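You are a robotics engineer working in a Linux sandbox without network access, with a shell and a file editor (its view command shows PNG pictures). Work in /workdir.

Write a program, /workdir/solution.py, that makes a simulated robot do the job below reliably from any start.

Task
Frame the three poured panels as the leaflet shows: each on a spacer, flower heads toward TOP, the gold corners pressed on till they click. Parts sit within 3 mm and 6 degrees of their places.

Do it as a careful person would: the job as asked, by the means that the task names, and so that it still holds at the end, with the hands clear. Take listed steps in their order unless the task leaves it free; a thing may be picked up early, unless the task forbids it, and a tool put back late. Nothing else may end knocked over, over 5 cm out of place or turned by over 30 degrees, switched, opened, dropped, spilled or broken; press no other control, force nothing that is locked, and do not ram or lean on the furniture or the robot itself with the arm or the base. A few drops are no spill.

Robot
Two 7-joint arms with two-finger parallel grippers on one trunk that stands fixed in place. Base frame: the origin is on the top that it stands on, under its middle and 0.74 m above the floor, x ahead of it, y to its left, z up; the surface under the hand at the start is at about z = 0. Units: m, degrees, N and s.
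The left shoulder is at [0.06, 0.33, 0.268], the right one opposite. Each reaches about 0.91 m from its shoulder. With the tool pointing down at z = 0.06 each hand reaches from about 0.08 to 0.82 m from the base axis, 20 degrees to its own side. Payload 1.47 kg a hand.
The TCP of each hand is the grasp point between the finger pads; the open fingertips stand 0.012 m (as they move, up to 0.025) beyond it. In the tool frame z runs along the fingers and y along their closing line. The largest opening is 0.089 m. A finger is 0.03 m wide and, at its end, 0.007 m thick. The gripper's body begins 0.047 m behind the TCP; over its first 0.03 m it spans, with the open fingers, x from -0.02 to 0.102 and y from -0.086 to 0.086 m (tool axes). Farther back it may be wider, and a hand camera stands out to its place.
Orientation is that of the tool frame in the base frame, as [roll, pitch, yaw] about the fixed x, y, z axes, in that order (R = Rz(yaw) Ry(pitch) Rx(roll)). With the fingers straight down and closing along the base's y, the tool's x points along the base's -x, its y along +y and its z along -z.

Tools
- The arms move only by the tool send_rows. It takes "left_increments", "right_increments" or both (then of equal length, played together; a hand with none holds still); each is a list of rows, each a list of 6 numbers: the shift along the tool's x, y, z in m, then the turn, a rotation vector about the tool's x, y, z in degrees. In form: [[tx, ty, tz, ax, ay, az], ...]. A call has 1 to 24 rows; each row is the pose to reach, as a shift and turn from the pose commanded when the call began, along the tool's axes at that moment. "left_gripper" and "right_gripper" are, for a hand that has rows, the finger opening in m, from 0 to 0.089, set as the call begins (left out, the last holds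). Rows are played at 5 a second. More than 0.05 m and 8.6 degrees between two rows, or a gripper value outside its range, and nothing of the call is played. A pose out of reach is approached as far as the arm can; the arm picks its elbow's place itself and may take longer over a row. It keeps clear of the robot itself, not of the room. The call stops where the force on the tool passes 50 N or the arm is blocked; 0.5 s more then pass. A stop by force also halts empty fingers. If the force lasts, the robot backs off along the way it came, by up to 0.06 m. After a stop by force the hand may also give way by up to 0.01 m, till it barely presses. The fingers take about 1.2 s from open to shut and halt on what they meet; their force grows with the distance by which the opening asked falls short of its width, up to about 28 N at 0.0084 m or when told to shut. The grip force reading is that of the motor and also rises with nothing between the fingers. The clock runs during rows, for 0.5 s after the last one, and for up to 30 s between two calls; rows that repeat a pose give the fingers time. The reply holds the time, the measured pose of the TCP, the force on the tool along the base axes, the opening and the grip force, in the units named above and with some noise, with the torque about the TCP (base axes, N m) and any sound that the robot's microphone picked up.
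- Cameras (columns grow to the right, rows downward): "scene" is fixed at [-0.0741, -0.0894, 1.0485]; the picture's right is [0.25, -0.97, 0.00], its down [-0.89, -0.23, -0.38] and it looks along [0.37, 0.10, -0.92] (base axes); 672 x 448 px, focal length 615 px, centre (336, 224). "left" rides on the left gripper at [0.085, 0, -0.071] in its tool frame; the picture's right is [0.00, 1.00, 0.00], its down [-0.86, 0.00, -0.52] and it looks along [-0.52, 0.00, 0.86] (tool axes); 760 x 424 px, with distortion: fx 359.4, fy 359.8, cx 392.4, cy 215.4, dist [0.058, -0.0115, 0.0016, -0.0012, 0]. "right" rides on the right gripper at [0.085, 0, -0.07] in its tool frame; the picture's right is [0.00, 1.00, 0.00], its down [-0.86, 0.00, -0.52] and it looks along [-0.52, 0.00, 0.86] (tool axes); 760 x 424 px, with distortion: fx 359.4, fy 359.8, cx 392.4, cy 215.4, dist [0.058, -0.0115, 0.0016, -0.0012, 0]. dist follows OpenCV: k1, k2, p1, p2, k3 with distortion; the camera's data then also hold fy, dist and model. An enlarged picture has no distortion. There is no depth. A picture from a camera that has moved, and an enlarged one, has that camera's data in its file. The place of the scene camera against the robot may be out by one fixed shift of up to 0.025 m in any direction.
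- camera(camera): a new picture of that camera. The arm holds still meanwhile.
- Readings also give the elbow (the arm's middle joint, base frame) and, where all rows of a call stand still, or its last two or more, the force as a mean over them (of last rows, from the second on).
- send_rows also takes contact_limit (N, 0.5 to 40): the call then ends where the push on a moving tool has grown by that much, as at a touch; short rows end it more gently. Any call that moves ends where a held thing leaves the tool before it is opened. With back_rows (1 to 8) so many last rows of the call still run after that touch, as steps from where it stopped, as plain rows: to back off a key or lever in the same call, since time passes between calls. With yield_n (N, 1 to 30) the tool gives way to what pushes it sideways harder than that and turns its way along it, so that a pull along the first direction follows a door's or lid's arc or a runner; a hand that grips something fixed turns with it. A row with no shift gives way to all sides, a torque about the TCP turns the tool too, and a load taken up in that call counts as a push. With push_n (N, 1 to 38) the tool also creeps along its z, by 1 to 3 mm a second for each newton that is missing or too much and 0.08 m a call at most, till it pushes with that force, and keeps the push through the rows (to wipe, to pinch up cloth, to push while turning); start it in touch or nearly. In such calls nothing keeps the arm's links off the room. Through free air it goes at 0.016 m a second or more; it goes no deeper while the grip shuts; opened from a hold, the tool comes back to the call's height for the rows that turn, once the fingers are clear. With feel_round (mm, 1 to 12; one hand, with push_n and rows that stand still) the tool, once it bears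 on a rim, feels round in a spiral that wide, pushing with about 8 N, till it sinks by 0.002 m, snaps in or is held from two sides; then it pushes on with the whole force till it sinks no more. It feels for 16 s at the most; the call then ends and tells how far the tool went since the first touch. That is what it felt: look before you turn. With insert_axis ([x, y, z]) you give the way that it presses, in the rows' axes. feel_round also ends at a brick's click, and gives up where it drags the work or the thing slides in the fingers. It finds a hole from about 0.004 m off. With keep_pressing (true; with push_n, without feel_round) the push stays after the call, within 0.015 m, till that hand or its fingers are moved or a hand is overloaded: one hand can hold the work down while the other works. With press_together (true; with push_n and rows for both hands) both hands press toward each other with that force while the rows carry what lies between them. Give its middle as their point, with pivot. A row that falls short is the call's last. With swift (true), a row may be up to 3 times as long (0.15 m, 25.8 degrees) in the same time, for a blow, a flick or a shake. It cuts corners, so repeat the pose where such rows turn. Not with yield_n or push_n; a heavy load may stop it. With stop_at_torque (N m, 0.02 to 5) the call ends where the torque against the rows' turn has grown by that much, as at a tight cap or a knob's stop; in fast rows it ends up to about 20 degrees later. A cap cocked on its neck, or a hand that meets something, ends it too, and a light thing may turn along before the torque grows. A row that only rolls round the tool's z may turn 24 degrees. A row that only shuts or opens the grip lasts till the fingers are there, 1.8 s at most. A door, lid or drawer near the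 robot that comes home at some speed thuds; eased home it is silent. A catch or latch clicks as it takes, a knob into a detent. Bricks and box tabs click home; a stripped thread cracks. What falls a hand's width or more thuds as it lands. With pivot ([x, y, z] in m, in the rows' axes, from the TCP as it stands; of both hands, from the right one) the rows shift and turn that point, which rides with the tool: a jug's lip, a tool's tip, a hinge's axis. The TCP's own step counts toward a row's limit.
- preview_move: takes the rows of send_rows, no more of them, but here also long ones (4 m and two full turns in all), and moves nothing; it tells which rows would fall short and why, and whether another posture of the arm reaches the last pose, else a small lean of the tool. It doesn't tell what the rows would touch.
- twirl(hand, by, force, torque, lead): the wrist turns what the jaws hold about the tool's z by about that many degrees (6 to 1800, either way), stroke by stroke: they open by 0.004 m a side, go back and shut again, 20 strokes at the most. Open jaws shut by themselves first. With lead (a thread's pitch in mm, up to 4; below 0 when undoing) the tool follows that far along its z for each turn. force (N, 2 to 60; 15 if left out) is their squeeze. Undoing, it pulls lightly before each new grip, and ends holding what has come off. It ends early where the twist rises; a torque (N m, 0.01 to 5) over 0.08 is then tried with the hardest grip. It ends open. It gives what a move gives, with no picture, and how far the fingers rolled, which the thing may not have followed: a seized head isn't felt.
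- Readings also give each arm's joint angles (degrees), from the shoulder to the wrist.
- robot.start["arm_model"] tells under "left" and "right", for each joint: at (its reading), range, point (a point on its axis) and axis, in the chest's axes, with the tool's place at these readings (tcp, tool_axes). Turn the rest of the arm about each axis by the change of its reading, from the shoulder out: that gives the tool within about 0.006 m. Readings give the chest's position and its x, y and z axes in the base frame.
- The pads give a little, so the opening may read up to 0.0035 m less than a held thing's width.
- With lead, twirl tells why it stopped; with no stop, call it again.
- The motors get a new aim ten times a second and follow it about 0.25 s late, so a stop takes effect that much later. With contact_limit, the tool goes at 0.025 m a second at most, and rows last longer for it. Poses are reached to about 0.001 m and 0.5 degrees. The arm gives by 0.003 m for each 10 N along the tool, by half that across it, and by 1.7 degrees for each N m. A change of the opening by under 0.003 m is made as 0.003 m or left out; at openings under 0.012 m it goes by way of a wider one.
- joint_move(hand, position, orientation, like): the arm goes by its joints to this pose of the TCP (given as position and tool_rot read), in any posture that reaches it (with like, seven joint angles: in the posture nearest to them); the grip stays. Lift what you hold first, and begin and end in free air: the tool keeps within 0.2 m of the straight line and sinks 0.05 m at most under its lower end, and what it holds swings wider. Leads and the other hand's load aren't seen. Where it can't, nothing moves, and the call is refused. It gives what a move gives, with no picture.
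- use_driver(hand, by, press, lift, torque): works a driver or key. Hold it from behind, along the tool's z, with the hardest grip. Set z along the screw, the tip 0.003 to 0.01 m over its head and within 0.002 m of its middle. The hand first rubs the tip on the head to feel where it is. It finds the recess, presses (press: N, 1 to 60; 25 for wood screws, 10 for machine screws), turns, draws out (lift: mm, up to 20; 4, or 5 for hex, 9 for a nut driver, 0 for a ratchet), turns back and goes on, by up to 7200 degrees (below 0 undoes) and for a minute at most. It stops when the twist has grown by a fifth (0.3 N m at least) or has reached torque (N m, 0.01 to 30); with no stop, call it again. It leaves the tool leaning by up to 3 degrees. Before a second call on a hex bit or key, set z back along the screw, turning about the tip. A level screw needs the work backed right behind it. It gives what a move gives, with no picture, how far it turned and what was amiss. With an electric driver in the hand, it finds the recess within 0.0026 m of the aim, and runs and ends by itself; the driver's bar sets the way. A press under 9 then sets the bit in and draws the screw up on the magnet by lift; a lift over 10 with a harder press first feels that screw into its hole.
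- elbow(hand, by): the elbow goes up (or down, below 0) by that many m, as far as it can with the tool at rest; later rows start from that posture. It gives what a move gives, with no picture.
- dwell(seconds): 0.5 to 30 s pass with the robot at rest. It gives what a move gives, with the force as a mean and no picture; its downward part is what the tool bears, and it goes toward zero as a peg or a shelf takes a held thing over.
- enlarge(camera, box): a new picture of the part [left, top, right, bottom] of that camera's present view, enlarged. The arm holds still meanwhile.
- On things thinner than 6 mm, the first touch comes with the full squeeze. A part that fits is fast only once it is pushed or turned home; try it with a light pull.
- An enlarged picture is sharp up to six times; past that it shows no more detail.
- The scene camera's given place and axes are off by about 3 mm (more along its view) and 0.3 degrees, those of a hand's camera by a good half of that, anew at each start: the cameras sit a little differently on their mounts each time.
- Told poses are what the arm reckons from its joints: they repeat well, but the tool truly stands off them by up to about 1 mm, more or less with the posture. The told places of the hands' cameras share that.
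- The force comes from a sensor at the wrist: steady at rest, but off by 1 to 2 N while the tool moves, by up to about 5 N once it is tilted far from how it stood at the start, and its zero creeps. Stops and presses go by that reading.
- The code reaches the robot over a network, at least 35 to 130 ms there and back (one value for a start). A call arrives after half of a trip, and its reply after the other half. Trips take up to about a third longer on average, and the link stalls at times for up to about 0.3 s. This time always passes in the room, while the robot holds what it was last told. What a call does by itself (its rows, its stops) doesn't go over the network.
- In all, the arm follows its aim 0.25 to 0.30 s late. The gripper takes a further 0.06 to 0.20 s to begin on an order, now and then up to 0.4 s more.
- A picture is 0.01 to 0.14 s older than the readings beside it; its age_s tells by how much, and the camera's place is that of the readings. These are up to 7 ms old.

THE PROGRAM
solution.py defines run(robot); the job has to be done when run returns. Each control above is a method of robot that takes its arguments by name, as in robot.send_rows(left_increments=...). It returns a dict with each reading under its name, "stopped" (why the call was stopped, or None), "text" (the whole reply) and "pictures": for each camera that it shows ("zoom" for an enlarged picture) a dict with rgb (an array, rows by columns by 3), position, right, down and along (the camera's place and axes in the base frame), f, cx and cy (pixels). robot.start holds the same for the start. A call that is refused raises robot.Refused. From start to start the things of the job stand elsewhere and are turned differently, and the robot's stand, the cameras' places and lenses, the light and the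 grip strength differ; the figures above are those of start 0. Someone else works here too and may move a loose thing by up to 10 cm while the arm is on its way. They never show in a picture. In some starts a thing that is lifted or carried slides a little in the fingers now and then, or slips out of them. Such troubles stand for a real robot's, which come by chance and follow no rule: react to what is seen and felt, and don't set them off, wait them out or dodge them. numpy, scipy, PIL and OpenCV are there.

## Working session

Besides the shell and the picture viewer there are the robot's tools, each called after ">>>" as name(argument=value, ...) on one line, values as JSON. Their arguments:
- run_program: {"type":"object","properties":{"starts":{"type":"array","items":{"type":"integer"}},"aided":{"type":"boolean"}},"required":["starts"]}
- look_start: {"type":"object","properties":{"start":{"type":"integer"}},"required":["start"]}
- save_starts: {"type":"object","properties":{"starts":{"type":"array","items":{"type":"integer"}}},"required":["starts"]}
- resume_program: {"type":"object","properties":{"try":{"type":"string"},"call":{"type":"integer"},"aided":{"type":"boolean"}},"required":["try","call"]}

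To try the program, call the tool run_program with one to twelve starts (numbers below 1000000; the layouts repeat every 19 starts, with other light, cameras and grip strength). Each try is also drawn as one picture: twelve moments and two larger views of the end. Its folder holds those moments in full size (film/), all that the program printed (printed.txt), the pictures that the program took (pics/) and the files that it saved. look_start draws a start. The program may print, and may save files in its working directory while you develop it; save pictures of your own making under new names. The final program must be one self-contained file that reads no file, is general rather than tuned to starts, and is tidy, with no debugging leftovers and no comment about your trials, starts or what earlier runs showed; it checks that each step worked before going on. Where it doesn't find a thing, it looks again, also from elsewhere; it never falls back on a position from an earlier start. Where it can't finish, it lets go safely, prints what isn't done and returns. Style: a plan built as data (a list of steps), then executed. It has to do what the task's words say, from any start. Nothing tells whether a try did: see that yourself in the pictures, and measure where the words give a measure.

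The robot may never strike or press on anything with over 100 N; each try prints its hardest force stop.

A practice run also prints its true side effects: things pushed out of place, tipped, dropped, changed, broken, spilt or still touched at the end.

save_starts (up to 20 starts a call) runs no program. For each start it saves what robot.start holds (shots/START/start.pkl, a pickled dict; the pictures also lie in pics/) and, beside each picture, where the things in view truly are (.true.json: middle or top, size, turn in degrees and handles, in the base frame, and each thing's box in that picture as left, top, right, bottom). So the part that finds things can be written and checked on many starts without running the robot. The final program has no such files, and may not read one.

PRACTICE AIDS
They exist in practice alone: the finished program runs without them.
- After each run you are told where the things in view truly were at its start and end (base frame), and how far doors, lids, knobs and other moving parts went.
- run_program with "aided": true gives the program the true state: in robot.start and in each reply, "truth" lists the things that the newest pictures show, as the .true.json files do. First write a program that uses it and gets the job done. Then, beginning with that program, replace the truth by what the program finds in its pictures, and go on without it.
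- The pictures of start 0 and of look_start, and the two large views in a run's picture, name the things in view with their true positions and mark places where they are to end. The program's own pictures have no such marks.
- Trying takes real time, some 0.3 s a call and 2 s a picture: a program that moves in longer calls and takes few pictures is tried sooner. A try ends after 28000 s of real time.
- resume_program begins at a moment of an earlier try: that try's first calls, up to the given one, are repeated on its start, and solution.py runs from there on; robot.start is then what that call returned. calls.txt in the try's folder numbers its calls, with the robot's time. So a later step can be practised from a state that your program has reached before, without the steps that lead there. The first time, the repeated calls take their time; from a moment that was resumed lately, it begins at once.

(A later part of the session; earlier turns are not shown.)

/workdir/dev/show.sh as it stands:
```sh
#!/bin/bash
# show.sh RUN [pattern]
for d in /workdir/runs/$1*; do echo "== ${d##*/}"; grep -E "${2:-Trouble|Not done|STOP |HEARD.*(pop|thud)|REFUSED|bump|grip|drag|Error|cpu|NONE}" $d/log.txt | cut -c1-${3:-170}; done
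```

```bash
cd /workdir && dev/show.sh 019
```

```text
== 019_start0
201/30 R drag   [-15.    -0.02   0.  ] None
217/31 R drag   [15.    0.05  0.  ] stopped in row 2 (right hand): the force on the tool changed by as much as was asked; the commanded pose now lies on the row's line, a
235/32 R drag   [-15.    -0.06   0.  ] None
253/34 R drag   [15.    0.04  0.  ] stopped in row 3 (right hand): the force on the tool changed by as much as was asked; the commanded pose now lies on the row's line, a
267/35 R drag   [30.    0.09  0.  ] stopped in row 3 (right hand): the force on the tool changed by as much as was asked; the commanded pose now lies on the row's line, a
281/36 R drag   [-30.    -0.08   0.  ] stopped in row 5 (right hand): the force on the tool changed by as much as was asked; the commanded pose now lies on the row's line
295/37 R drag   [-10.57 -10.65   0.  ] None
311/39 R drag   [-10.63  10.59   0.  ] stopped in row 3 (right hand): the force on the tool changed by as much as was asked; the commanded pose now lies on the row's line
Trouble: the teal panel can't be got ready.
369/48 R drag   [  0.03 -15.     0.  ] stopped in row 4 (right hand): the force on the tool changed by as much as was asked; the commanded pose now lies on the row's line
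383/49 R drag   [-0.02 15.    0.  ] stopped in row 3 (right hand): the force on the tool changed by as much as was asked; the commanded pose now lies on the row's line, a
397/50 R drag   [ 10.64 -10.57   0.  ] stopped in row 3 (right hand): the force on the tool changed by as much as was asked; the commanded pose now lies on the row's line
411/51 R drag   [10.6  10.61  0.  ] stopped in row 3 (right hand): the force on the tool changed by as much as was asked; the commanded pose now lies on the row's line, a
425/52 R drag   [-45.   -0.1   0. ] stopped in row 5 (right hand): the force on the tool changed by as much as was asked; the commanded pose now lies on the row's line, a
Trouble: the short moulding won't go home.
cpu 39 calls 1088 pics 120
== 019_start23
220/31 R drag   [15.   -0.04  0.  ] stopped in row 2 (right hand): the force on the tool changed by as much as was asked; the commanded pose now lies on the row's line, a
234/32 R drag   [-15.     0.03   0.  ] stopped in row 7 (right hand): the force on the tool changed by as much as was asked; the commanded pose now lies on the row's line
250/33 R drag   [-15.     0.02   0.  ] stopped in row 6 (right hand): the force on the tool changed by as much as was asked; the commanded pose now lies on the row's line
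268/35 R drag   [-10.63 -10.59   0.  ] stopped in row 6 (right hand): the force on the tool changed by as much as was asked; the commanded pose now lies on the row's line
282/36 R drag   [ -0.09 -15.     0.  ] stopped in row 3 (right hand): the force on the tool changed by as much as was asked; the commanded pose now lies on the row's line
296/37 R drag   [-10.57  10.64   0.  ] stopped in row 3 (right hand): the force on the tool changed by as much as was asked; the commanded pose now lies on the row's line
310/38 R drag   [30.   -0.08  0.  ] stopped in row 3 (right hand): the force on the tool changed by as much as was asked; the commanded pose now lies on the row's line, a
324/39 R drag   [ 10.58 -10.63   0.  ] stopped in row 3 (right hand): the force on the tool changed by as much as was asked; the commanded pose now lies on the row's line
Trouble: the teal panel can't be got ready.
384/48 R drag   [-30.     0.05   0.  ] stopped in row 4 (right hand): the force on the tool changed by as much as was asked; the commanded pose now lies on the row's line
cpu 32 calls 885 pics 95
== 019_start28
    REFUSED 80 joint_move left [ 0.18 -0.16  0.13] [180. -20.  -0.] it found no way there; nothing moved
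239/31 R drag   [-10.6  -10.61   0.  ] None
255/33 R drag   [-15.    -0.02   0.  ] stopped in row 4 (right hand): the force on the tool changed by as much as was asked; the commanded pose now lies on the row's line
269/34 R drag   [ -0.02 -15.     0.  ] stopped in row 3 (right hand): the force on the tool changed by as much as was asked; the commanded pose now lies on the row's line
283/35 R drag   [-10.61  10.6    0.  ] stopped in row 3 (right hand): the force on the tool changed by as much as was asked; the commanded pose now lies on the row's line
297/36 R drag   [ 10.62 -10.6    0.  ] stopped in row 3 (right hand): the force on the tool changed by as much as was asked; the commanded pose now lies on the row's line
311/37 R drag   [-0.02 15.    0.  ] stopped in row 3 (right hand): the force on the tool changed by as much as was asked; the commanded pose now lies on the row's line, a
325/38 R drag   [15.    0.02  0.  ] stopped in row 2 (right hand): the force on the tool changed by as much as was asked; the commanded pose now lies on the row's line, a
339/39 R drag   [10.62 10.59  0.  ] stopped in row 3 (right hand): the force on the tool changed by as much as was asked; the commanded pose now lies on the row's line, a
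Trouble: the teal panel can't be got ready.
cpu 34 calls 998 pics 102
== 019_start29
201/30 R drag   [-14.99   0.61   0.  ] stopped in row 5 (right hand): the force on the tool changed by as much as was asked; the commanded pose now lies on the row's line
218/31 R drag   [-29.98   1.2    0.  ] stopped in row 8 (right hand): the force on the tool changed by as much as was asked; the commanded pose now lies on the row's line
237/33 R drag   [-11.05 -10.14   0.  ] stopped in row 3 (right hand): the force on the tool changed by as much as was asked; the commanded pose now lies on the row's line
254/34 R drag   [-10.14  11.05   0.  ] stopped in row 3 (right hand): the force on the tool changed by as much as was asked; the commanded pose now lies on the row's line
271/35 R drag   [ -0.59 -14.99   0.  ] stopped in row 3 (right hand): the force on the tool changed by as much as was asked; the commanded pose now lies on the row's line
288/36 R drag   [ 0.65 14.99  0.  ] stopped in row 3 (right hand): the force on the tool changed by as much as was asked; the commanded pose now lies on the row's line, a
305/37 R drag   [ 10.16 -11.04   0.  ] stopped in row 2 (right hand): the force on the tool changed by as much as was asked; the commanded pose now lies on the row's line
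323/38 R drag   [11.04 10.15  0.  ] stopped in row 2 (right hand): the force on the tool changed by as much as was asked; the commanded pose now lies on the row's line, a
Trouble: the teal panel can't be got ready.
384/47 R drag   [14.99 -0.64  0.  ] stopped in row 2 (right hand): the force on the tool changed by as much as was asked; the commanded pose now lies on the row's line, a
402/48 R drag   [44.96 -1.96  0.  ] stopped in row 2 (right hand): the force on the tool changed by as much as was asked; the commanded pose now lies on the row's line, a
420/49 R drag   [29.98 -1.18  0.  ] stopped in row 2 (right hand): the force on the tool changed by as much as was asked; the commanded pose now lies on the row's line, a
438/50 R drag   [-22.01 -20.39   0.  ] stopped in row 3 (right hand): the force on the tool changed by as much as was asked; the commanded pose now lies on the row's line
456/51 R drag   [-20.26  22.12   0.  ] stopped in row 3 (right hand): the force on the tool changed by as much as was asked; the commanded pose now lies on the row's line
474/52 R drag   [ -1.27 -29.97   0.  ] stopped in row 3 (right hand): the force on the tool changed by as much as was asked; the commanded pose now lies on the row's line
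492/53 R drag   [ 1.31 29.97  0.  ] stopped in row 3 (right hand): the force on the tool changed by as much as was asked; the commanded pose now lies on the row's line, a
510/54 R drag   [ 20.33 -22.06   0.  ] stopped in row 2 (right hand): the force on the tool changed by as much as was asked; the commanded pose now lies on the row's line
Trouble: the teal panel can't be got ready.
Trouble: the corner doesn't sit in its place.
Trouble: the right arm can't tip the corner.
    REFUSED 782 joint_move right [ 0.29 -0.39  0.11] [180.  30.  31.] it found no way there; nothing moved
Trouble: the long moulding won't go home.
Trouble: the long moulding won't go home.
cpu 63 calls 1581 pics 175
== 019_start3
199/30 R drag   [-11.21  -9.96   0.  ] stopped in row 6 (right hand): the force on the tool changed by as much as was asked; the commanded pose now lies on the row's line
213/31 R drag   [-14.97   0.92   0.  ] stopped in row 7 (right hand): the force on the tool changed by as much as was asked; the commanded pose now lies on the row's line
227/32 R drag   [ -0.89 -14.97   0.  ] stopped in row 3 (right hand): the force on the tool changed by as much as was asked; the commanded pose now lies on the row's line
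241/33 R drag   [-9.93 11.24  0.  ] stopped in row 3 (right hand): the force on the tool changed by as much as was asked; the commanded pose now lies on the row's line, a
255/34 R drag   [  9.95 -11.22   0.  ] stopped in row 2 (right hand): the force on the tool changed by as much as was asked; the commanded pose now lies on the row's line
269/35 R drag   [ 0.94 14.97  0.  ] stopped in row 2 (right hand): the force on the tool changed by as much as was asked; the commanded pose now lies on the row's line, a
283/36 R drag   [14.97 -0.93  0.  ] stopped in row 2 (right hand): the force on the tool changed by as much as was asked; the commanded pose now lies on the row's line, a
297/37 R drag   [11.21  9.97  0.  ] stopped in row 3 (right hand): the force on the tool changed by as much as was asked; the commanded pose now lies on the row's line, a
Trouble: the teal panel can't be got ready.
    REFUSED 485 joint_move right [0.16 0.18 0.12] [180. -20.  13.] it found no way there; nothing moved
497/60 R grip   0.0
Trouble: the fingers missed the corner.
cpu 36 calls 927 pics 108
== 019_start31
    REFUSED 442 joint_move right [ 0.12 -0.23  0.11] [180.   0.  94.] it found no way there; nothing moved
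Trouble: the right arm can't carry the corner there.
Trouble: no arm can bring the corner to its place.
Trouble: no arm can bring the corner to its place.
Trouble: no arm can bring the corner to its place.
Trouble: no arm can bring the corner to its place.
Trouble: no arm can bring the corner to its place.
Trouble: no arm can bring the corner to its place.
Trouble: no arm can bring the corner to its place.
Trouble: no arm can bring the corner to its place.
Trouble: no arm can bring the corner to its place.
Not done: the corner at (0.1235, -0.095) on the board.
Not done: the corner at (0.1235, 0.095) on the board.
Not done: the long moulding at (0, 0.095) on the board.
Not done: the long moulding at (0, -0.095) on the board.
Not done: the short moulding at (-0.1235, 0) on the board.
Not done: the short moulding at (0.1235, 0) on the board.
cpu 52 calls 1131 pics 122
== 019_start36
205/30 R drag   [-14.81   2.36   0.  ] None
220/31 R drag   [-14.81   2.35   0.  ] stopped in row 5 (right hand): the force on the tool changed by as much as was asked; the commanded pose now lies on the row's line
238/33 R drag   [14.82 -2.34  0.  ] stopped in row 3 (right hand): the force on the tool changed by as much as was asked; the commanded pose now lies on the row's line, a
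252/34 R drag   [-29.63   4.68   0.  ] stopped in row 6 (right hand): the force on the tool changed by as much as was asked; the commanded pose now lies on the row's line
267/35 R drag   [14.82 -2.32  0.  ] stopped in row 2 (right hand): the force on the tool changed by as much as was asked; the commanded pose now lies on the row's line, a
284/36 R drag   [-29.61   4.82   0.  ] stopped in row 5 (right hand): the force on the tool changed by as much as was asked; the commanded pose now lies on the row's line
301/37 R drag   [29.63 -4.7   0.  ] stopped in row 2 (right hand): the force on the tool changed by as much as was asked; the commanded pose now lies on the row's line, a
318/38 R drag   [-44.42   7.22   0.  ] stopped in row 5 (right hand): the force on the tool changed by as much as was asked; the commanded pose now lies on the row's line
Trouble: the teal panel can't be got ready.
    REFUSED 457 joint_move right [ 0.23 -0.62  0.11] [180. -60. -29.] it found no way there; nothing moved
Trouble: the right hand can't get to the corner.
Trouble: the long moulding won't go home.
    REFUSED 1002 joint_move left [ 0.22 -0.27  0.15] [-180.  -20.  -92.] it found no way there; nothing moved
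    REFUSED 1004 joint_move left [ 0.22 -0.27  0.15] [180. -20.  88.] it found no way there; nothing moved
Trouble: the left hand can't get above the long moulding.
1048/123   board  NONE
Trouble: the board isn't where it was.
1090/131   board  NONE
Trouble: the board isn't where it was.
1132/139   board  NONE
Trouble: the board isn't where it was.
1174/147   board  NONE
Trouble: the board isn't where it was.
1216/155   board  NONE
Trouble: the board isn't where it was.
1258/163   board  NONE
Trouble: the board isn't where it was.
1300/171   board  NONE
Trouble: the board isn't where it was.
1342/179   board  NONE
Trouble: the board isn't where it was.
1400/188 R drag   [44.98 -1.48  0.  ] stopped in row 2 (right hand): the force on the tool changed by as much as was asked; the commanded pose now lies on the row's line,
Trouble: the long moulding has slid too far in the fingers.
Not done: the long moulding at (0, -0.095) on the board.
Not done: the short moulding at (-0.1235, 0) on the board.
Not done: the short moulding at (0.1235, 0) on the board.
cpu 56 calls 1444 pics 192
== 019_start37
198/30 R drag   [29.18 -6.98  0.  ] stopped in row 2 (right hand): the force on the tool changed by as much as was asked; the commanded pose now lies on the row's line, a
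212/31 R drag   [38.3  23.63  0.  ] stopped in row 3 (right hand): the force on the tool changed by as much as was asked; the commanded pose now lies on the row's line, a
226/32 R drag   [ 43.79 -10.38   0.  ] stopped in row 2 (right hand): the force on the tool changed by as much as was asked; the commanded pose now lies on the row's line
240/33 R drag   [14.59 -3.48  0.  ] stopped in row 3 (right hand): the force on the tool changed by as much as was asked; the commanded pose now lies on the row's line, a
254/34 R drag   [-14.6    3.44   0.  ] None
269/35 R drag   [-14.59   3.49   0.  ] stopped in row 4 (right hand): the force on the tool changed by as much as was asked; the commanded pose now lies on the row's line
286/36 R drag   [-12.77  -7.86   0.  ] stopped in row 3 (right hand): the force on the tool changed by as much as was asked; the commanded pose now lies on the row's line
303/37 R drag   [ -3.51 -14.58   0.  ] stopped in row 2 (right hand): the force on the tool changed by as much as was asked; the commanded pose now lies on the row's line
Trouble: the teal panel can't be got ready.
361/46 R drag   [-29.18   6.95   0.  ] stopped in row 8 (right hand): the force on the tool changed by as much as was asked; the commanded pose now lies on the row's line
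Trouble: the teal panel has slid too far in the fingers.
473/61 R bump   [-0.3 -0.8  8.1] stopped in row 3 (right hand): the force
Trouble: the fingers can't get round the purple panel.
Trouble: the fingertips can't get onto the corner.
    REFUSED 703 joint_move right [ 0.16 -0.2   0.11] [180.   0.   9.] it found no way there; nothing moved
Trouble: the fingertips can't get onto the corner.
    REFUSED 1036 joint_move left [ 0.18 -0.26  0.14] [-180.  -20.  -81.] it found no way there; nothing moved
    REFUSED 1038 joint_move left [ 0.18 -0.31  0.14] [180. -20.  99.] it found no way there; nothing moved
Trouble: the left hand can't get above the short moulding.
1082/130   board  NONE
Trouble: the board isn't where it was.
1124/138   board  NONE
Trouble: the board isn't where it was.
1166/146   board  NONE
Trouble: the board isn't where it was.
1208/154   board  NONE
Trouble: the board isn't where it was.
1250/162   board  NONE
Trouble: the board isn't where it was.
1292/170   board  NONE
Trouble: the board isn't where it was.
1334/178   board  NONE
Trouble: the board isn't where it was.
1376/186   board  NONE
Trouble: the board isn't where it was.
1418/194   board  NONE
Trouble: the board isn't where it was.
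Not done: the short moulding at (-0.1235, 0) on the board.
Not done: the short moulding at (0.1235, 0) on the board.
cpu 60 calls 1424 pics 194
```

```bash
cd /workdir && ls && wc -l src/*.py dev/*.py && cat src/10_head.py src/20_geom.py
```

```text
dev
pics
runs
shots
solution.py
src
start0
view
   73 src/10_head.py
   88 src/20_geom.py
  197 src/30_view.py
  212 src/40_find.py
  186 src/50_hand.py
  574 src/60_job.py
   30 dev/base.py
   44 dev/col.py
   38 dev/lib.py
   16 dev/mont.py
   57 dev/mot.py
   34 dev/pegfit.py
   15 dev/recal.py
   25 dev/t1.py
   36 dev/t2.py
   18 dev/t3.py
   21 dev/t4.py
   11 dev/t5.py
   10 dev/t6.py
   98 dev/tail.py
   16 dev/track.py
    7 dev/util.py
   24 dev/x1.py
   27 dev/x2.py
 1857 total
"""Frames the triptych as its leaflet shows.

Lengths are in metres and angles in degrees. A pose is a 4x4 matrix. A stance is
the tool's [x, y, z, heading, lean]: at heading 0 the hand camera is on the robot's
side of the fingers, and a positive lean raises it.
"""
import re
from collections import Counter
from dataclasses import dataclass, replace
from itertools import product

import cv2
import numpy as np
from scipy.optimize import least_squares
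from scipy.spatial.transform import Rotation


# ------------------------------------------------------------------ the kit

@dataclass(frozen=True, eq=False)
class Kind:
    """A kind of part. Its own frame has x along it and the origin amid its underside."""
    name: str
    size: tuple
    tint: str         # the colour map that shows it
    seat: float       # height of its underside when it is home
    entry: float      # height of its underside when it meets what guides it
    bite: float       # how far the fingertips reach down its sides
    hold: float = 0   # how far from its middle it is taken, so that the camera sees an end


BOARD_SIZE = (0.274, 0.216, 0.012)
EDGE_X, EDGE_Y, PITCH = 0.1235, 0.095, 0.071
PEG_TOP, FRAME_TOP = 0.023, 0.046
TOP_MARK = ((-0.016, 0.016), (0.067, 0.083), (0,))
SIGNS = list(product((-1, 1), repeat=2))
FRAME_PEGS = [(i * x, j * y) for i, j in SIGNS
              for x, y in ((EDGE_X, EDGE_Y), (0.080, EDGE_Y), (EDGE_X, 0.055))]
SPACER_PEGS = list(product((-PITCH, 0, PITCH), (-0.040, 0.040)))
TRAY_FLOOR = 0.004

SPACER = Kind("spacer", (0.112, 0.034, 0.014), "warm", 0.012, PEG_TOP, 0.010)
BLUE, TEAL, PURPLE = PANELS = [
    Kind(f"{tint} panel", (0.140, 0.055, 0.016), tint, 0.020, 0.026, 0.011)
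    for tint in ("blue", "teal", "purple")]
CORNER = Kind("corner", (0.024, 0.024, 0.034), "gold", 0.012, PEG_TOP, 0.019)
INVERTED = replace(CORNER)
LYING = replace(CORNER, size=(0.034, 0.024, 0.024), bite=0.015)
CROSSWISE = replace(LYING, size=(0.024, 0.035, 0.024))
LONG = Kind("long moulding", (0.222, 0.018, 0.024), "warm", 0.012, FRAME_TOP, 0.014, 0.040)
SHORT = replace(LONG, name="short moulding", size=(0.165, 0.018, 0.024), hold=0.014)
MOULDINGS = [LONG, SHORT]
KINDS = [SPACER, *PANELS, CORNER, LYING, *MOULDINGS]


@dataclass(frozen=True)
class Step:
    """One part and its place on the board, whose y points to TOP."""
    kind: Kind
    x: float
    y: float
    yaw: float


PLAN = (
    [Step(SPACER, x, 0, 90) for x in (-PITCH, 0, PITCH)]
    + [Step(BLUE, -PITCH, 0, 90), Step(TEAL, 0, 0, 90), Step(PURPLE, PITCH, 0, 90)]
    + [Step(CORNER, i * EDGE_X, j * EDGE_Y, 0) for i, j in SIGNS]
    + [Step(LONG, 0, y, 0) for y in (EDGE_Y, -EDGE_Y)]
    + [Step(SHORT, x, 0, 90) for x in (-EDGE_X, EDGE_X)]
)


# ----------------------------------------------------------------- geometry

FINGERS_DOWN = np.diag([-1.0, 1, -1, 1])
inv = np.linalg.inv
norm = np.linalg.norm


def frame(position=(0, 0, 0), yaw=0.0, pitch=0.0, roll=0.0):
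    pose = np.eye(4)
    pose[:3, :3] = Rotation.from_euler("xyz", [roll, pitch, yaw], degrees=True).as_matrix()
    pose[:3, 3] = position
    return pose


def nudge(twist):
    """The pose for a shift and a rotation vector."""
    pose = np.eye(4)
    pose[:3, :3] = cv2.Rodrigues(np.radians(twist[3:]))[0]
    pose[:3, 3] = twist[:3]
    return pose


def twist_of(pose):
    return np.r_[pose[:3, 3], Rotation.from_matrix(pose[:3, :3]).as_rotvec(degrees=True)]


def apply(pose, points):
    return np.asarray(points, float) @ pose[:3, :3].T + pose[:3, 3]


def yaw_of(pose):
    return np.degrees(np.arctan2(-pose[0, 1], pose[1, 1]))


def wrap(angle, period=360):
    return (angle + period / 2) % period - period / 2


def tool_pose(stance):
    return frame(stance[:3], stance[3], stance[4]) @ FINGERS_DOWN


def stance_of(pose):
    level = pose @ FINGERS_DOWN
    return np.r_[pose[:3, 3], yaw_of(level), np.degrees(np.arctan2(-level[2, 0], level[2, 2]))]


def box(*spans):
    return np.array(list(product(*spans)), float)


def block(size):
    """The corners of a box that stands on the origin."""
    return box((-size[0] / 2, size[0] / 2), (-size[1] / 2, size[1] / 2), (0, size[2]))


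def bevelled(size, bevel=0.0006):
    """The same box with its edges taken off."""
    corners = block(size)
    inward = bevel * np.sign(corners.mean(0) - corners)
    return np.vstack([corners + inward * (1 - axis) for axis in np.eye(3)])


def peg(x, y, radius, top):
    angles = np.linspace(0, 2 * np.pi, 16, endpoint=False)
    rings = ((radius, BOARD_SIZE[2]), (radius, top - 0.002), (radius - 0.001, top))
    return np.array([(x + r * np.cos(a), y + r * np.sin(a), z) for r, z in rings for a in angles])


def fingertip(opening):
    """How far the fingertips stand beyond the TCP; they swing on links."""
    return np.sqrt(0.055 ** 2 - (opening / 2 - 0.009) ** 2) - 0.030


def finger_spans(opening):
    """Pads, knuckles and links as boxes in the tool frame."""
    tip, spans = fingertip(opening), []
    for side in (-1, 1):
        for half, inner, outer, back, front in ((0.015, 0, 0.008, 0.018, 0),
                                                (0.015, 0, 0.014, 0.040, 0.018),
                                                (0.018, 0, 0.030, 0.060, 0.040),
                                                (0.020, 0, 0.042, 0.095, 0.060)):
            spans.append(((-half, half),
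                          (side * (opening / 2 + inner), side * (opening / 2 + outer)),
                          (tip - back, tip - front)))
    return spans
```

```bash
cd /workdir && cat src/30_view.py src/40_find.py
```

```text
# ----------------------------------------------------------------- pictures

def ramp(value, low, high):
    return np.clip((value - low) / (high - low), 0, 1)


def table_colour(rgb):
    """The colour of the bright, nearly grey pixels."""
    pixels = rgb[::4, ::4].reshape(-1, 3).astype(float)
    light = pixels.mean(1)
    grey = pixels.min(1) > 0.72 * pixels.max(1)
    chosen = pixels[grey & (light >= np.percentile(light[grey], 70))]
    return np.median(chosen, 0)


def sample(image, uv):
    """Bilinear samples at pixel places given as rows by columns by 2."""
    uv = uv.astype(np.float32)
    return cv2.remap(image, uv[..., 0], uv[..., 1], cv2.INTER_LINEAR)


class View:
    """One hand camera picture with its colour maps and what hides parts of it."""

    def __init__(self, picture, told_mount, mount_fix, white, opening):
        self.told = camera_pose(picture)
        self.tool = self.told @ inv(told_mount)
        self.correct(mount_fix)
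        self.focal = np.array([picture["f"], picture.get("fy", picture["f"])])
        self.centre = np.array([picture["cx"], picture["cy"]])
        self.distortion = np.array(picture.get("dist", np.zeros(5)), float)
        self.rgb = (picture["rgb"] / (255 * white / white.mean())).astype(np.float32)
        self.tints = self.colour_maps(table_colour(picture["rgb"]).mean() / 255)
        self.free = np.ones(self.rgb.shape[:2], np.float32)
        self.free = self.without([apply(self.tool, box(*s)) for s in finger_spans(opening)], 9)

    def correct(self, mount_fix):
        self.camera = self.told @ mount_fix
        self.eye = self.camera[:3, 3]

    def colour_maps(self, level):
        smooth = cv2.GaussianBlur(self.rgb, (0, 0), 0.8)
        hue, saturation, value = cv2.split(cv2.cvtColor(smooth, cv2.COLOR_RGB2HSV))

        def band(low, high, soft):
            return ramp(hue, low - soft, low + soft) * ramp(hue, high + soft, high - soft)

        vivid = ramp(saturation, 0.22, 0.36)
        warm = band(12, 80, 6) * ramp(saturation, 0.08, 0.20)
        gold = warm * ramp(hue, 36.5, 40) * ramp(saturation + (hue - 42) * 0.014, 0.42, 0.54)
        dark = ramp(value / level, 0.62, 0.48) * ramp(saturation, 0.35, 0.22)
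        return {"warm": warm, "gold": gold, "dark": dark,
                "teal": band(165, 204, 4) * vivid, "blue": band(209, 243, 4) * vivid,
                "purple": band(247, 300, 4) * vivid, "light": value / np.float32(level),
                "white": ramp(value / level, 0.55, 0.8) * ramp(saturation, 0.13, 0.08)}

    def project(self, points):
        local = (points - self.eye) @ self.camera[:3, :3]
        flat = local[..., :2] / np.maximum(local[..., 2:], 0.01)
        x, y = flat[..., 0], flat[..., 1]
        k1, k2, p1, p2, k3 = self.distortion
        r2 = np.minimum(x * x + y * y, 2.5)
        gain = 1 + r2 * (k1 + r2 * (k2 + r2 * k3))
        bent = np.stack([x * gain + 2 * p1 * x * y + p2 * (r2 + 2 * x * x),
                         y * gain + 2 * p2 * x * y + p1 * (r2 + 2 * y * y)], -1)
        return self.centre + self.focal * bent

    def silhouette(self, solid):
        """The indices of a convex solid's corners along its outline."""
        local = (solid - self.eye) @ self.camera[:3, :3]
        flat = local[:, :2] / np.maximum(local[:, 2:], 0.01)
        return cv2.convexHull((flat * 1000).astype(np.float32), returnPoints=False).ravel()

    def without(self, solids, margin):
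        """The mask of free pixels, less those that the solids cover."""
        covered = np.zeros(self.free.shape, np.uint8)
        for solid in solids:
            ring = solid[self.silhouette(solid)]
            border = np.linspace(ring, np.roll(ring, -1, 0), 8, endpoint=False, axis=1)
            pixels = self.project(border.reshape(-1, 3)).clip(-5000, 5000)
            cv2.fillPoly(covered, [pixels.round().astype(np.int32)], 1)
        return self.free * (1 - cv2.dilate(covered, np.ones((margin, margin), np.uint8)))

    def mean(self, tint, points):
        """The mean of a colour map over those of the points that are in sight."""
        uv = self.project(points)[None]
        seen = sample(self.free, uv)
        return float((sample(self.tints[tint], uv) * seen).sum() / max(seen.sum(), 1))

    def sees(self, points):
        """The share of the points that are in sight."""
        return float(sample(self.free, self.project(points)[None]).mean())


def camera_pose(picture):
    pose = np.eye(4)
    axes = np.column_stack([picture["right"], picture["down"], picture["along"]])
    pose[:3, :3] = Rotation.from_matrix(axes).as_matrix()
    pose[:3, 3] = picture["position"]
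    return pose


@dataclass
class Edges:
    """Points on a model's outline, and where the picture shows them."""
    points: np.ndarray
    normals: np.ndarray
    pixels: np.ndarray
    weights: np.ndarray

    def errors(self, view, pose):
        return ((view.project(apply(pose, self.points)) - self.pixels) * self.normals).sum(1)


def outline(view, solid, pose, spacing):
    """Points along a convex solid's outline, with their outward normals in the picture."""
    ring = solid[view.silhouette(apply(pose, solid))]
    ends = np.roll(ring, -1, 0)
    lengths = norm(view.project(apply(pose, ends)) - view.project(apply(pose, ring)), axis=1)
    reach = np.r_[0, np.cumsum(np.minimum(lengths, 1500))]
    along = np.arange(spacing / 2, reach[-1], spacing)
    edge = np.searchsorted(reach, along, "right") - 1
    share = (along - reach[edge]) / (reach[edge + 1] - reach[edge])
    points = ring[edge] + (ends - ring)[edge] * share[:, None]
    here = view.project(apply(pose, points))
    tangents = view.project(apply(pose, points + (ends - ring)[edge] * 1e-3)) - here
    tangents /= norm(tangents, axis=1, keepdims=True) + 1e-12
    return points, tangents[:, ::-1] * (1, -1)


def find_edges(view, shapes, pose, reach, free):
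    """Looks across each outline for where its colour ends.

    A shape is (convex solid, colour map, weight). The colour maps lead from afar;
    within a reach of 3 pixels the sharpest change of colour settles the place.
    """
    found = [(np.zeros((0, 3)), np.zeros((0, 2)), np.zeros((0, 2)), np.zeros(0))]
    offsets = np.arange(-reach - 4, reach + 4.1, 0.5)
    middle = offsets[8:-8]
    for solid, tint, weight in shapes:
        points, normals = outline(view, solid, pose, 4)
        if not len(points):
            continue
        here = view.project(apply(pose, points))
        lines = here[:, None] + normals[:, None] * offsets[:, None]
        aside = normals[:, None, ::-1] * (1, -1)
        inside = cv2.blur(sample(view.tints[tint], lines), (7, 1))
        clear = cv2.erode(sample(free, lines), np.ones((1, 15), np.uint8))[:, 8:-8] > 0.99
        drop = (inside[:, 3:-13] - inside[:, 13:-3]) * clear
        score = drop
        if reach <= 3:
            colour = sum(sample(view.rgb, lines + k * aside) for k in (-1, 0, 1))
            score = norm(colour[:, 7:-9] - colour[:, 9:-7], axis=2) * (drop > 0.2)
        score = score * np.exp(-0.3 * (middle / reach) ** 2 * (reach > 3))
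        rows, best = np.arange(len(points)), score.argmax(1).clip(1, len(middle) - 2)
        before, peak, after = (score[rows, best + k] for k in (-1, 0, 1))
        shift = 0.25 * (before - after) / np.minimum(before - 2 * peak + after, -1e-6)
        seen = clear[:, len(middle) // 2]
        good = (drop[rows, best] > 0.25) & (peak >= np.maximum(before, after))
        place = here + normals * (middle[best] + shift.clip(-0.25, 0.25))[:, None]
        found.append([a[seen] for a in (points, normals, place, weight * good)])
    return Edges(*(np.concatenate(column) for column in zip(*found)))


@dataclass
class Fit:
    pose: np.ndarray
    edges: Edges
    count: int    # outline points that lie on an edge in the picture
    share: float  # their share of those in sight


def fit(view, shapes, pose, slack, reaches=(24, 14, 8, 5, 3, 3), hidden=()):
    """Lays a model's outline on the picture.

    slack tells how far it may well be off along and about its own axes.
    """
    free = view.without(hidden, 5) if len(hidden) else view.free
    slack = np.array(slack, float)
    loose = np.diag(slack)[:, slack > 0]
    guess = np.zeros(loose.shape[1])
    for reach in reaches:
        edges = find_edges(view, shapes, pose @ nudge(loose @ guess), reach, free)
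        for _ in range(4):
            errors = edges.errors(view, pose @ nudge(loose @ guess))
            slopes = np.column_stack([
                (edges.errors(view, pose @ nudge(loose @ (guess + 0.01 * unit))) - errors) / 0.01
                for unit in np.eye(len(guess))])
            weights = 0.5 * edges.weights / (1 + (errors / (0.25 * reach)) ** 2)
            weighted = slopes.T * weights
            guess -= np.linalg.solve(weighted @ slopes + np.eye(len(guess)),
                                     weighted @ errors + guess)
    pose = pose @ nudge(loose @ guess)
    count = int(((np.abs(edges.errors(view, pose)) < 1.5) & (edges.weights > 0)).sum())
    return Fit(pose, edges, count, count / max(len(edges.weights), 1))


# ------------------------------------------------------------ finding things

CELL = 0.002
GRID = np.stack(np.meshgrid(np.arange(0.05, 0.62, CELL), np.arange(-0.90, 0.72, CELL),
                            indexing="ij"), -1)


def overhead(views, tints, heights):
    """Where things of these colours stand, as a map over GRID, and where that is known.

    A cell counts only as far as the colour shows above it at every height,
    which takes the perspective out.
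    """
    total, weights = np.zeros((2, *GRID.shape[:2]), np.float32)
    for view in views:
        colour = np.max([view.tints[tint] for tint in tints], 0)
        places = [view.project(np.dstack([GRID, np.full(total.shape, z)])) for z in heights]
        steepness = 1 / (1 + ((GRID - view.eye[:2]) ** 2).sum(2) / view.eye[2] ** 2)
        weight = steepness ** 6 * np.min([sample(view.free, uv) for uv in places], 0)
        total += weight * np.min([sample(colour, uv) for uv in places], 0)
        weights += weight
    return total / (weights + 1e-9), weights > 1e-4


def cover(points):
    """The cells of GRID within the points' hull."""
    cells = (np.asarray(points)[:, :2] - GRID[0, 0]) / CELL
    hull = cv2.convexHull((cells[:, ::-1] * 16).astype(np.int32))
    return cv2.fillConvexPoly(np.zeros(GRID.shape[:2], np.uint8), hull, 1, shift=4) > 0


def stencil(size, yaw, rim=0.005):
    """A kernel that scores a rectangle's inside against a rim on each of its sides."""
    reach = int((np.hypot(*size[:2]) / 2 + 2 * rim) / CELL)
    x, y = np.mgrid[-reach:reach + 1, -reach:reach + 1] * CELL
    cos, sin = np.cos(np.radians(yaw)), np.sin(np.radians(yaw))
    along, across = x * cos + y * sin, y * cos - x * sin

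    def patch(middle, half):
        area = (ramp(half[0] - np.abs(along - middle[0]), -CELL / 2, CELL / 2)
                * ramp(half[1] - np.abs(across - middle[1]), -CELL / 2, CELL / 2))
        return area / area.sum()

    a, b, out = size[0] / 2, size[1] / 2, CELL + rim / 2
    rims = sum(patch((s * (a + out), 0), (rim / 2, b)) + patch((0, s * (b + out)), (a, rim / 2))
               for s in (-1, 1))
    return (patch((0, 0), (a, b)) - rims / 4).astype(np.float32)


def rectangles(ground, size, least):
    """Places where a rectangle of this size lies on the map, as (score, x, y, yaw)."""
    if ground.max() < least:
        return []
    left, top, width, height = cv2.boundingRect((ground >= least).astype(np.uint8))
    window = np.s_[max(top - 8, 0):top + height + 8, max(left - 8, 0):left + width + 8]
    yaws = np.linspace(0, 180, int(18 + 300 * size[0]), endpoint=False)
    scores = np.array([cv2.filter2D(ground[window], -1, stencil(size, yaw),
                                    borderType=cv2.BORDER_CONSTANT) for yaw in yaws])
    best = scores.max(0)
    peaks = np.argwhere((best >= least) & (best == cv2.dilate(best, np.ones((7, 7)))))
    return [(best[i, j], *GRID[window][i, j], yaws[scores[:, i, j].argmax()]) for i, j in peaks]


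@dataclass(eq=False)
class Part:
    kind: Kind
    pose: np.ndarray

    @property
    def solid(self):
        return apply(self.pose, block(self.kind.size))

    @property
    def girdle(self):
        """Points all round its sides."""
        ring = block(self.kind.size)[[0, 2, 6, 4]] + (0, 0, self.kind.size[2] / 2)
        return apply(self.pose, np.linspace(ring, np.roll(ring, 1, 0), 12).reshape(-1, 3))

    def distance(self, other):
        return norm(self.pose[:2, 3] - other.pose[:2, 3])

    def gap(self, points):
        """How far the nearest of the points stays outside it."""
        half = np.array(self.kind.size) / 2
        return (np.abs(apply(inv(self.pose), points) - (0, 0, half[2])) - half).max(1).min()


def disc(width):
    return cv2.getStructuringElement(cv2.MORPH_ELLIPSE, (int(width / CELL) | 1,) * 2)


def without_cloth(views):
    """The cells that aren't part of something gold-coloured and far larger than a corner."""
    gold, _ = overhead(views, ["gold"], (0.010,))
    _, labels, stats, _ = cv2.connectedComponentsWithStats((gold > 0.4).astype(np.uint8))
    large = 1 + np.flatnonzero(stats[1:, cv2.CC_STAT_AREA] * CELL ** 2 > 0.008)
    cloth = cv2.dilate(np.isin(labels, large).astype(np.uint8), disc(0.024))
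    return cv2.morphologyEx(cloth, cv2.MORPH_CLOSE, disc(0.05)) == 0


def find_parts(views, kinds, known=()):
    """The loose parts in these pictures, the surest first. Known parts are left out."""
    taken = np.zeros(GRID.shape[:2], np.uint8)
    for part in known:
        taken |= cover(part.solid) & (part.kind not in PANELS)
    allowed = without_cloth(views) & (cv2.dilate(taken, disc(0.006)) == 0)
    found = []
    for kind in kinds:
        ground, _ = overhead(views, [kind.tint], (0.005, min(kind.size[2], 0.024) - 0.002))
        if kind in PANELS:
            ground = cv2.morphologyEx(ground, cv2.MORPH_CLOSE, disc(0.026))
        else:
            ground *= allowed
        found += [(score, Part(kind, frame((x, y, TRAY_FLOOR), yaw)))
                  for score, x, y, yaw in rectangles(ground, kind.size, 0.6)]
    parts = []
    for _, part in sorted(found, key=lambda item: -item[0]):
        cells = cover(part.solid)
        if part.kind in PANELS or taken[cells].mean() < 0.3:
            parts.append(part)
            taken |= cells & (part.kind not in PANELS)
    return parts


def find_board(views, last=None):
    """The board's rough pose, with y toward the word TOP; None if it isn't in sight.

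    Once parts may hide the word, the last pose tells which way round it lies.
    """
    if last is None:
        ground, _ = overhead(views, ["dark"], (BOARD_SIZE[2],))
        found = rectangles(ground, BOARD_SIZE, 0.65)
    else:
        tints = ["dark", "warm"] + [panel.tint for panel in PANELS]
        ground, _ = overhead(views, tints, (BOARD_SIZE[2],))
        ground *= norm(GRID - last[:2, 3], axis=2) < 0.35
        found = rectangles(cv2.morphologyEx(ground, cv2.MORPH_CLOSE, disc(0.014)), BOARD_SIZE, 0.5)
    if not found:
        return None
    _, x, y, yaw = max(found)
    poses = [frame((x, y, 0), yaw + turn) for turn in (0, 180)]
    if last is None:
        return min(poses, key=lambda pose: ground[cover(apply(pose, box(*TOP_MARK)))].mean())
    return max(poses, key=lambda pose: pose[:3, 0] @ last[:3, 0])


def shape_of(kind):
    return [(bevelled(kind.size), kind.tint, 1)]


PEG_SHAPES = ([(peg(*place, 0.0029, 0.0235), "warm", 1) for place in FRAME_PEGS]
              + [(peg(*place, 0.0027, 0.0222), "warm", 1) for place in SPACER_PEGS])
RIM_SHAPES = [(block(BOARD_SIZE), "dark", 0.25)]


def fit_board(view, pose, hidden=(), slack=(0.003, 0.003, 0, 0, 0, 0.5)):
    """Fits the board, or gives None. The pegs lead, since shadows blur the outline from afar."""
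    pegs = fit(view, PEG_SHAPES, pose, slack, (12, 8, 5, 3), hidden)
    if len(pegs.edges.weights) >= 10 and pegs.share < 0.5:
        return None
    return fit(view, PEG_SHAPES + RIM_SHAPES, pegs.pose, slack, (3, 3), hidden)


def fit_held(view, load):
    """Fits the part between the fingers, which may have slid along the pads."""
    pitch = 0.3 if load.kind.name == CORNER.name else 3
    return fit(view, shape_of(load.kind), view.tool @ load.pose,
               (0.004, 0.0005, 0.004, 0, pitch, 0.3))


def settle(view, part):
    """Fits a part seen from straight above, at each height and in each way that it may lie."""
    ways, pitch = [(part.kind, 0)], 3
    if part.kind.name == CORNER.name:
        ways, pitch = [(CORNER, 0), (LYING, 0), (LYING, 90)], 0
    middle, fits = apply(part.pose, (0, 0, part.kind.size[2] / 2)) - view.eye, []
    for (kind, turn), height in product(ways, (TRAY_FLOOR, 0.016, 0.030, 0.044)):
        x, y, _ = view.eye + middle * (height + kind.size[2] / 2 - view.eye[2]) / middle[2]
        found = fit(view, shape_of(kind), frame((x, y, height), yaw_of(part.pose) + turn),
                    (0.005, 0.005, 0.003, 0, pitch, 8), (10, 7, 5, 3, 3))
        fits.append((found.share - 3 * height, Part(kind, found.pose)))
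    share, part = max(fits, key=lambda item: item[0])
    if part.pose[2, 3] < 0.010 and abs(part.pose[2, 0]) < 0.07:
        part.pose = frame((*part.pose[:2, 3], TRAY_FLOOR), yaw_of(part.pose))
    if part.kind in PANELS and crown(view, part) < 0:
        part.pose = part.pose @ frame(yaw=180)
    if part.kind is CORNER and hollow(view, part.pose @ frame((0, 0, CORNER.size[2]))) > 0.6:
        part.kind = INVERTED
    return part, share


def crown(view, panel):
    """How far along the panel the white crown of its flower lies."""
    along, across = np.meshgrid(np.linspace(-0.066, 0.066, 67), np.linspace(-0.025, 0.025, 26))
    face = np.dstack([along, across, np.full(along.shape, panel.kind.size[2])])
    uv = view.project(apply(panel.pose, face))
    white = sample(view.rgb, uv).min(2) * sample(view.free, uv)
    sheen = white[[0, 1, -2, -1]].mean(0)
    return along[0, (np.maximum(white - sheen, 0) ** 2).mean(0).argmax()]


def hollow(view, face):
    """How much darker a corner's face is in its middle; the face's pose has z as its normal."""
    angles = np.linspace(0, 2 * np.pi, 24, endpoint=False)
    circle = np.c_[np.cos(angles), np.sin(angles), 0 * angles]

    def darkness(middle):
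        spot, ring = (view.mean("light", apply(face, middle + r * circle)) for r in (0.0015, 0.0055))
        return 1 - spot / max(ring, 0.01)

    offsets = np.arange(-0.004, 0.0041, 0.001)
    return max(darkness(middle) for middle in box(offsets, offsets, (0,)))
```

```bash
cd /workdir && cat src/50_hand.py
```

```text
# -------------------------------------------------------------------- hands

WIDE_OPEN = 0.089
CARRY_HEIGHT = 0.11
SHOULDER_HEIGHT = 0.268
WRIST = (0, 0, -0.247)  # in the tool frame
# With the elbow up: how far the tool is from the shoulder, and joints 2, 4 and 6 for that.
POSTURES = np.array([(0.18, -65, 178, 66), (0.27, -33, 164, 49), (0.36, -14, 149, 45),
                     (0.55, 21, 106, 53), (0.64, 40, 77, 64), (0.71, 62, 39, 79)])
POSTS = np.array([(0.06, 0.33), (0.02, 0), (0.06, -0.33)])  # the robot's columns and its mast
LEAFLET_LEAN = 0.73  # the leaflet stands at the back and leans away by this much
BODY = np.vstack([box((-0.02, 0.04), (-0.06, 0.06), (-0.047,)), box((0.11,), (-0.03, 0.03), (-0.055,)),
                  box((-0.015, 0.015), (-0.03, 0.03), (0.025,))])


class Trouble(Exception):
    """Something went amiss, and the step has to be begun anew."""


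def route(start, goal):
    """The stances to a goal: up first, down last, and long ways and turns made in the open."""
    leave, arrive = start.copy(), goal.copy()
    leave[2], arrive[2] = max(start[2], CARRY_HEIGHT), max(goal[2], CARRY_HEIGHT)
    if abs(start[3] - goal[3]) < 30 and norm(start[:2] - goal[:2]) < 0.15:
        return [leave, arrive, goal]
    turn_from, turn_to = leave.copy(), arrive.copy()
    for stance in (turn_from, turn_to):
        stance[0], stance[4] = np.clip(stance[0], 0.30, 0.35), 0
    return [leave, turn_from, turn_to, arrive, goal]


class Hand:
    """One arm with its gripper and camera."""

    def __init__(self, robot, side):
        self.robot, self.side = robot, side
        self.sign = 1 if side == "left" else -1
        self.shoulder = np.array([0.06, 0.33 * self.sign])
        self.sounds = []
        self.read(robot.start)
        self.aim = self.pose
        self.mount = inv(self.pose) @ camera_pose(robot.start["pictures"][side])
        self.mount_fix = np.eye(4)
        self.white = None
        self.load = None    # the part that it holds, placed in the tool frame
        self.origin = None  # the stance at which it took that part
        self.failed = []    # stances that didn't work

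    def read(self, reply):
        roll, pitch, yaw = reply[f"{self.side}_tool_rot"]
        self.pose = frame(reply[f"{self.side}_position"], yaw, pitch, roll)
        self.wrist = reply[f"{self.side}_joint angles"][6]
        self.opening = reply[f"{self.side}_grip_width"]
        self.stopped = reply.get("stopped")
        self.sounds += re.findall(r"\b(snap|click|pop)\b", reply.get("text", "").partition("heard:")[2])

    def outward(self, stance):
        """The heading at which the wrist is amid its range."""
        x, y = stance[:2] - self.shoulder
        return 180 + np.degrees(np.arctan2(y, x))

    def unwound(self, stance, near=None):
        """The same stance, with the heading that the wrist gets to it by."""
        stance = np.array(stance, float)
        near = self.outward(stance) if near is None else near
        stance[3] = near + wrap(stance[3] - near)
        return stance

    @property
    def stance(self):
        stance = stance_of(self.aim)
        return self.unwound(stance, self.outward(stance) + self.sign * self.wrist)

    def in_steps(self, stances, shift, turn):
        steps, last = [], self.stance
        for stance in stances:
            change = stance - last
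            count = int(np.ceil(max(norm(change[:3]) / shift, norm(change[3:]) / turn) - 1e-3))
            steps += [last + change * (k + 1) / count for k in range(count)]
            last = stance
        return steps or [last]

    def rows(self, stances):
        rows, last = [], np.zeros(3)
        for stance in stances:
            twist = twist_of(inv(self.aim) @ tool_pose(stance))
            other_way = twist[3:] * (1 - 360 / max(norm(twist[3:]), 1e-9))
            last = min(twist[3:], other_way, key=lambda turn: norm(turn - last))
            rows.append([*map(float, twist[:3]), *map(float, last)])
        return {f"{self.side}_increments": rows}

    def preview(self, stances):
        return self.robot.preview_move(**self.rows(stances))["text"]

    def can_stand(self, stance):
        """Whether any posture of the arm reaches the stance."""
        text = self.preview([self.unwound(stance)])
        return "fall short" not in text or "another posture" in text

    def send(self, steps, opening=None, **options):
        if opening is not None:
            options[f"{self.side}_gripper"] = float(opening)
        self.read(self.robot.send_rows(**self.rows(steps), **options))
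        goal = tool_pose(steps[-1])
        error = twist_of(inv(goal) @ self.pose)
        arrived = not self.stopped and norm(error[:3]) < 0.005 and norm(error[3:]) < 2.5
        self.aim = goal @ nudge(error / 2) if arrived else self.pose
        return arrived

    def go(self, stance, shift=0.04, **options):
        """Goes straight to a stance nearby; False if it was stopped or fell short."""
        stance = self.unwound(stance, self.stance[3])
        for _ in range(2):
            steps = self.in_steps([stance], shift, 8)
            steps.append(steps[-1])
            arrived = all(self.send(steps[k:k + 24], **options) for k in range(0, len(steps), 24))
            if arrived or self.stopped:
                break
        return arrived

    def swing(self, stance):
        """Goes to a stance by the joints, which keeps the arm from winding itself up."""
        outward, pose = self.outward(stance), tool_pose(stance)
        reach = norm(stance[:2] - self.shoulder)
        second, fourth, sixth = (np.interp(reach, POSTURES[:, 0], p) for p in POSTURES.T[1:])
        like = [self.sign * (180 - outward), second, 0, fourth, 0, sixth,
                self.sign * (stance[3] - outward)]
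        angles = Rotation.from_matrix(pose[:3, :3]).as_euler("xyz", degrees=True)
        try:
            self.read(self.robot.joint_move(hand=self.side, position=pose[:3, 3].tolist(),
                                            orientation=angles.tolist(),
                                            like=[float(angle) for angle in like]))
        except self.robot.Refused:
            return False
        self.aim = self.pose if self.stopped else pose
        return not self.stopped

    def travel(self, stance, opening=None):
        """Goes to a stance anywhere; False if it can't be reached."""
        *way, goal = route(self.stance, self.unwound(stance))
        if self.stance[2] < CARRY_HEIGHT - 0.01 and not self.go(way[0]):
            return False
        if opening is not None and abs(opening - self.opening) > 0.003:
            self.set_opening(opening)
        for step in self.in_steps(way[1:], 0.25, 360):
            if not self.swing(self.unwound(step)) and self.stopped:
                return False
        there = norm(twist_of(inv(self.aim) @ tool_pose(way[-1])) * (100, 100, 100, 1, 1, 1)) < 1
        return there and (goal[2] >= CARRY_HEIGHT or self.go(goal))

    def carrying(self, pose):
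        """The stance that has the held part at this pose."""
        return self.unwound(stance_of(pose @ inv(self.load.pose)), self.stance[3])

    def rise(self, height=CARRY_HEIGHT):
        stance = self.stance
        stance[2] = max(stance[2], height)
        return self.go(stance)

    def set_opening(self, opening):
        self.read(self.robot.send_rows(**{f"{self.side}_increments": [[0] * 6],
                                          f"{self.side}_gripper": float(opening)}))

    def picture(self):
        return self.robot.camera(camera=self.side)["pictures"][self.side]

    def view(self, picture=None):
        return View(picture or self.picture(), self.mount, self.mount_fix, self.white, self.opening)

    def park(self):
        stance = np.array([0.26, 0.62 * self.sign, 0.22, 90 * self.sign, 0])
        return norm(self.pose[:3, 3] - stance[:3]) < 0.02 or self.travel(stance)

    def strain(self, stance):
        """How awkward a stance is: far off, cramped, at the wrist's end or near the leaflet."""
        pose = tool_pose(stance)
        reach = norm(apply(pose, WRIST) - (*self.shoulder, SHOULDER_HEIGHT))
        twist = abs(wrap(stance[3] - self.outward(stance)))
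        body = apply(pose, BODY)
        leaflet = (body[:, 0] - LEAFLET_LEAN * body[:, 2]).max()
        post = norm(body[:, None, :2] - POSTS, axis=2).min()
        failures = sum(norm(old[:2] - stance[:2]) < 0.008 and abs(wrap(old[3] - stance[3])) < 15
                       for old in self.failed)
        return ((reach / 0.6) ** 4 + 8 * ramp(reach, 0.210, 0.190) + 4 * ramp(reach, 0.68, 0.74)
                + 0.3 * (twist / 180) ** 2 + ramp(twist, 160, 178)
                + 3 * ramp(leaflet, 0.46, 0.56) + 4 * ramp(post, 0.11, 0.04) + 3 * failures)
```

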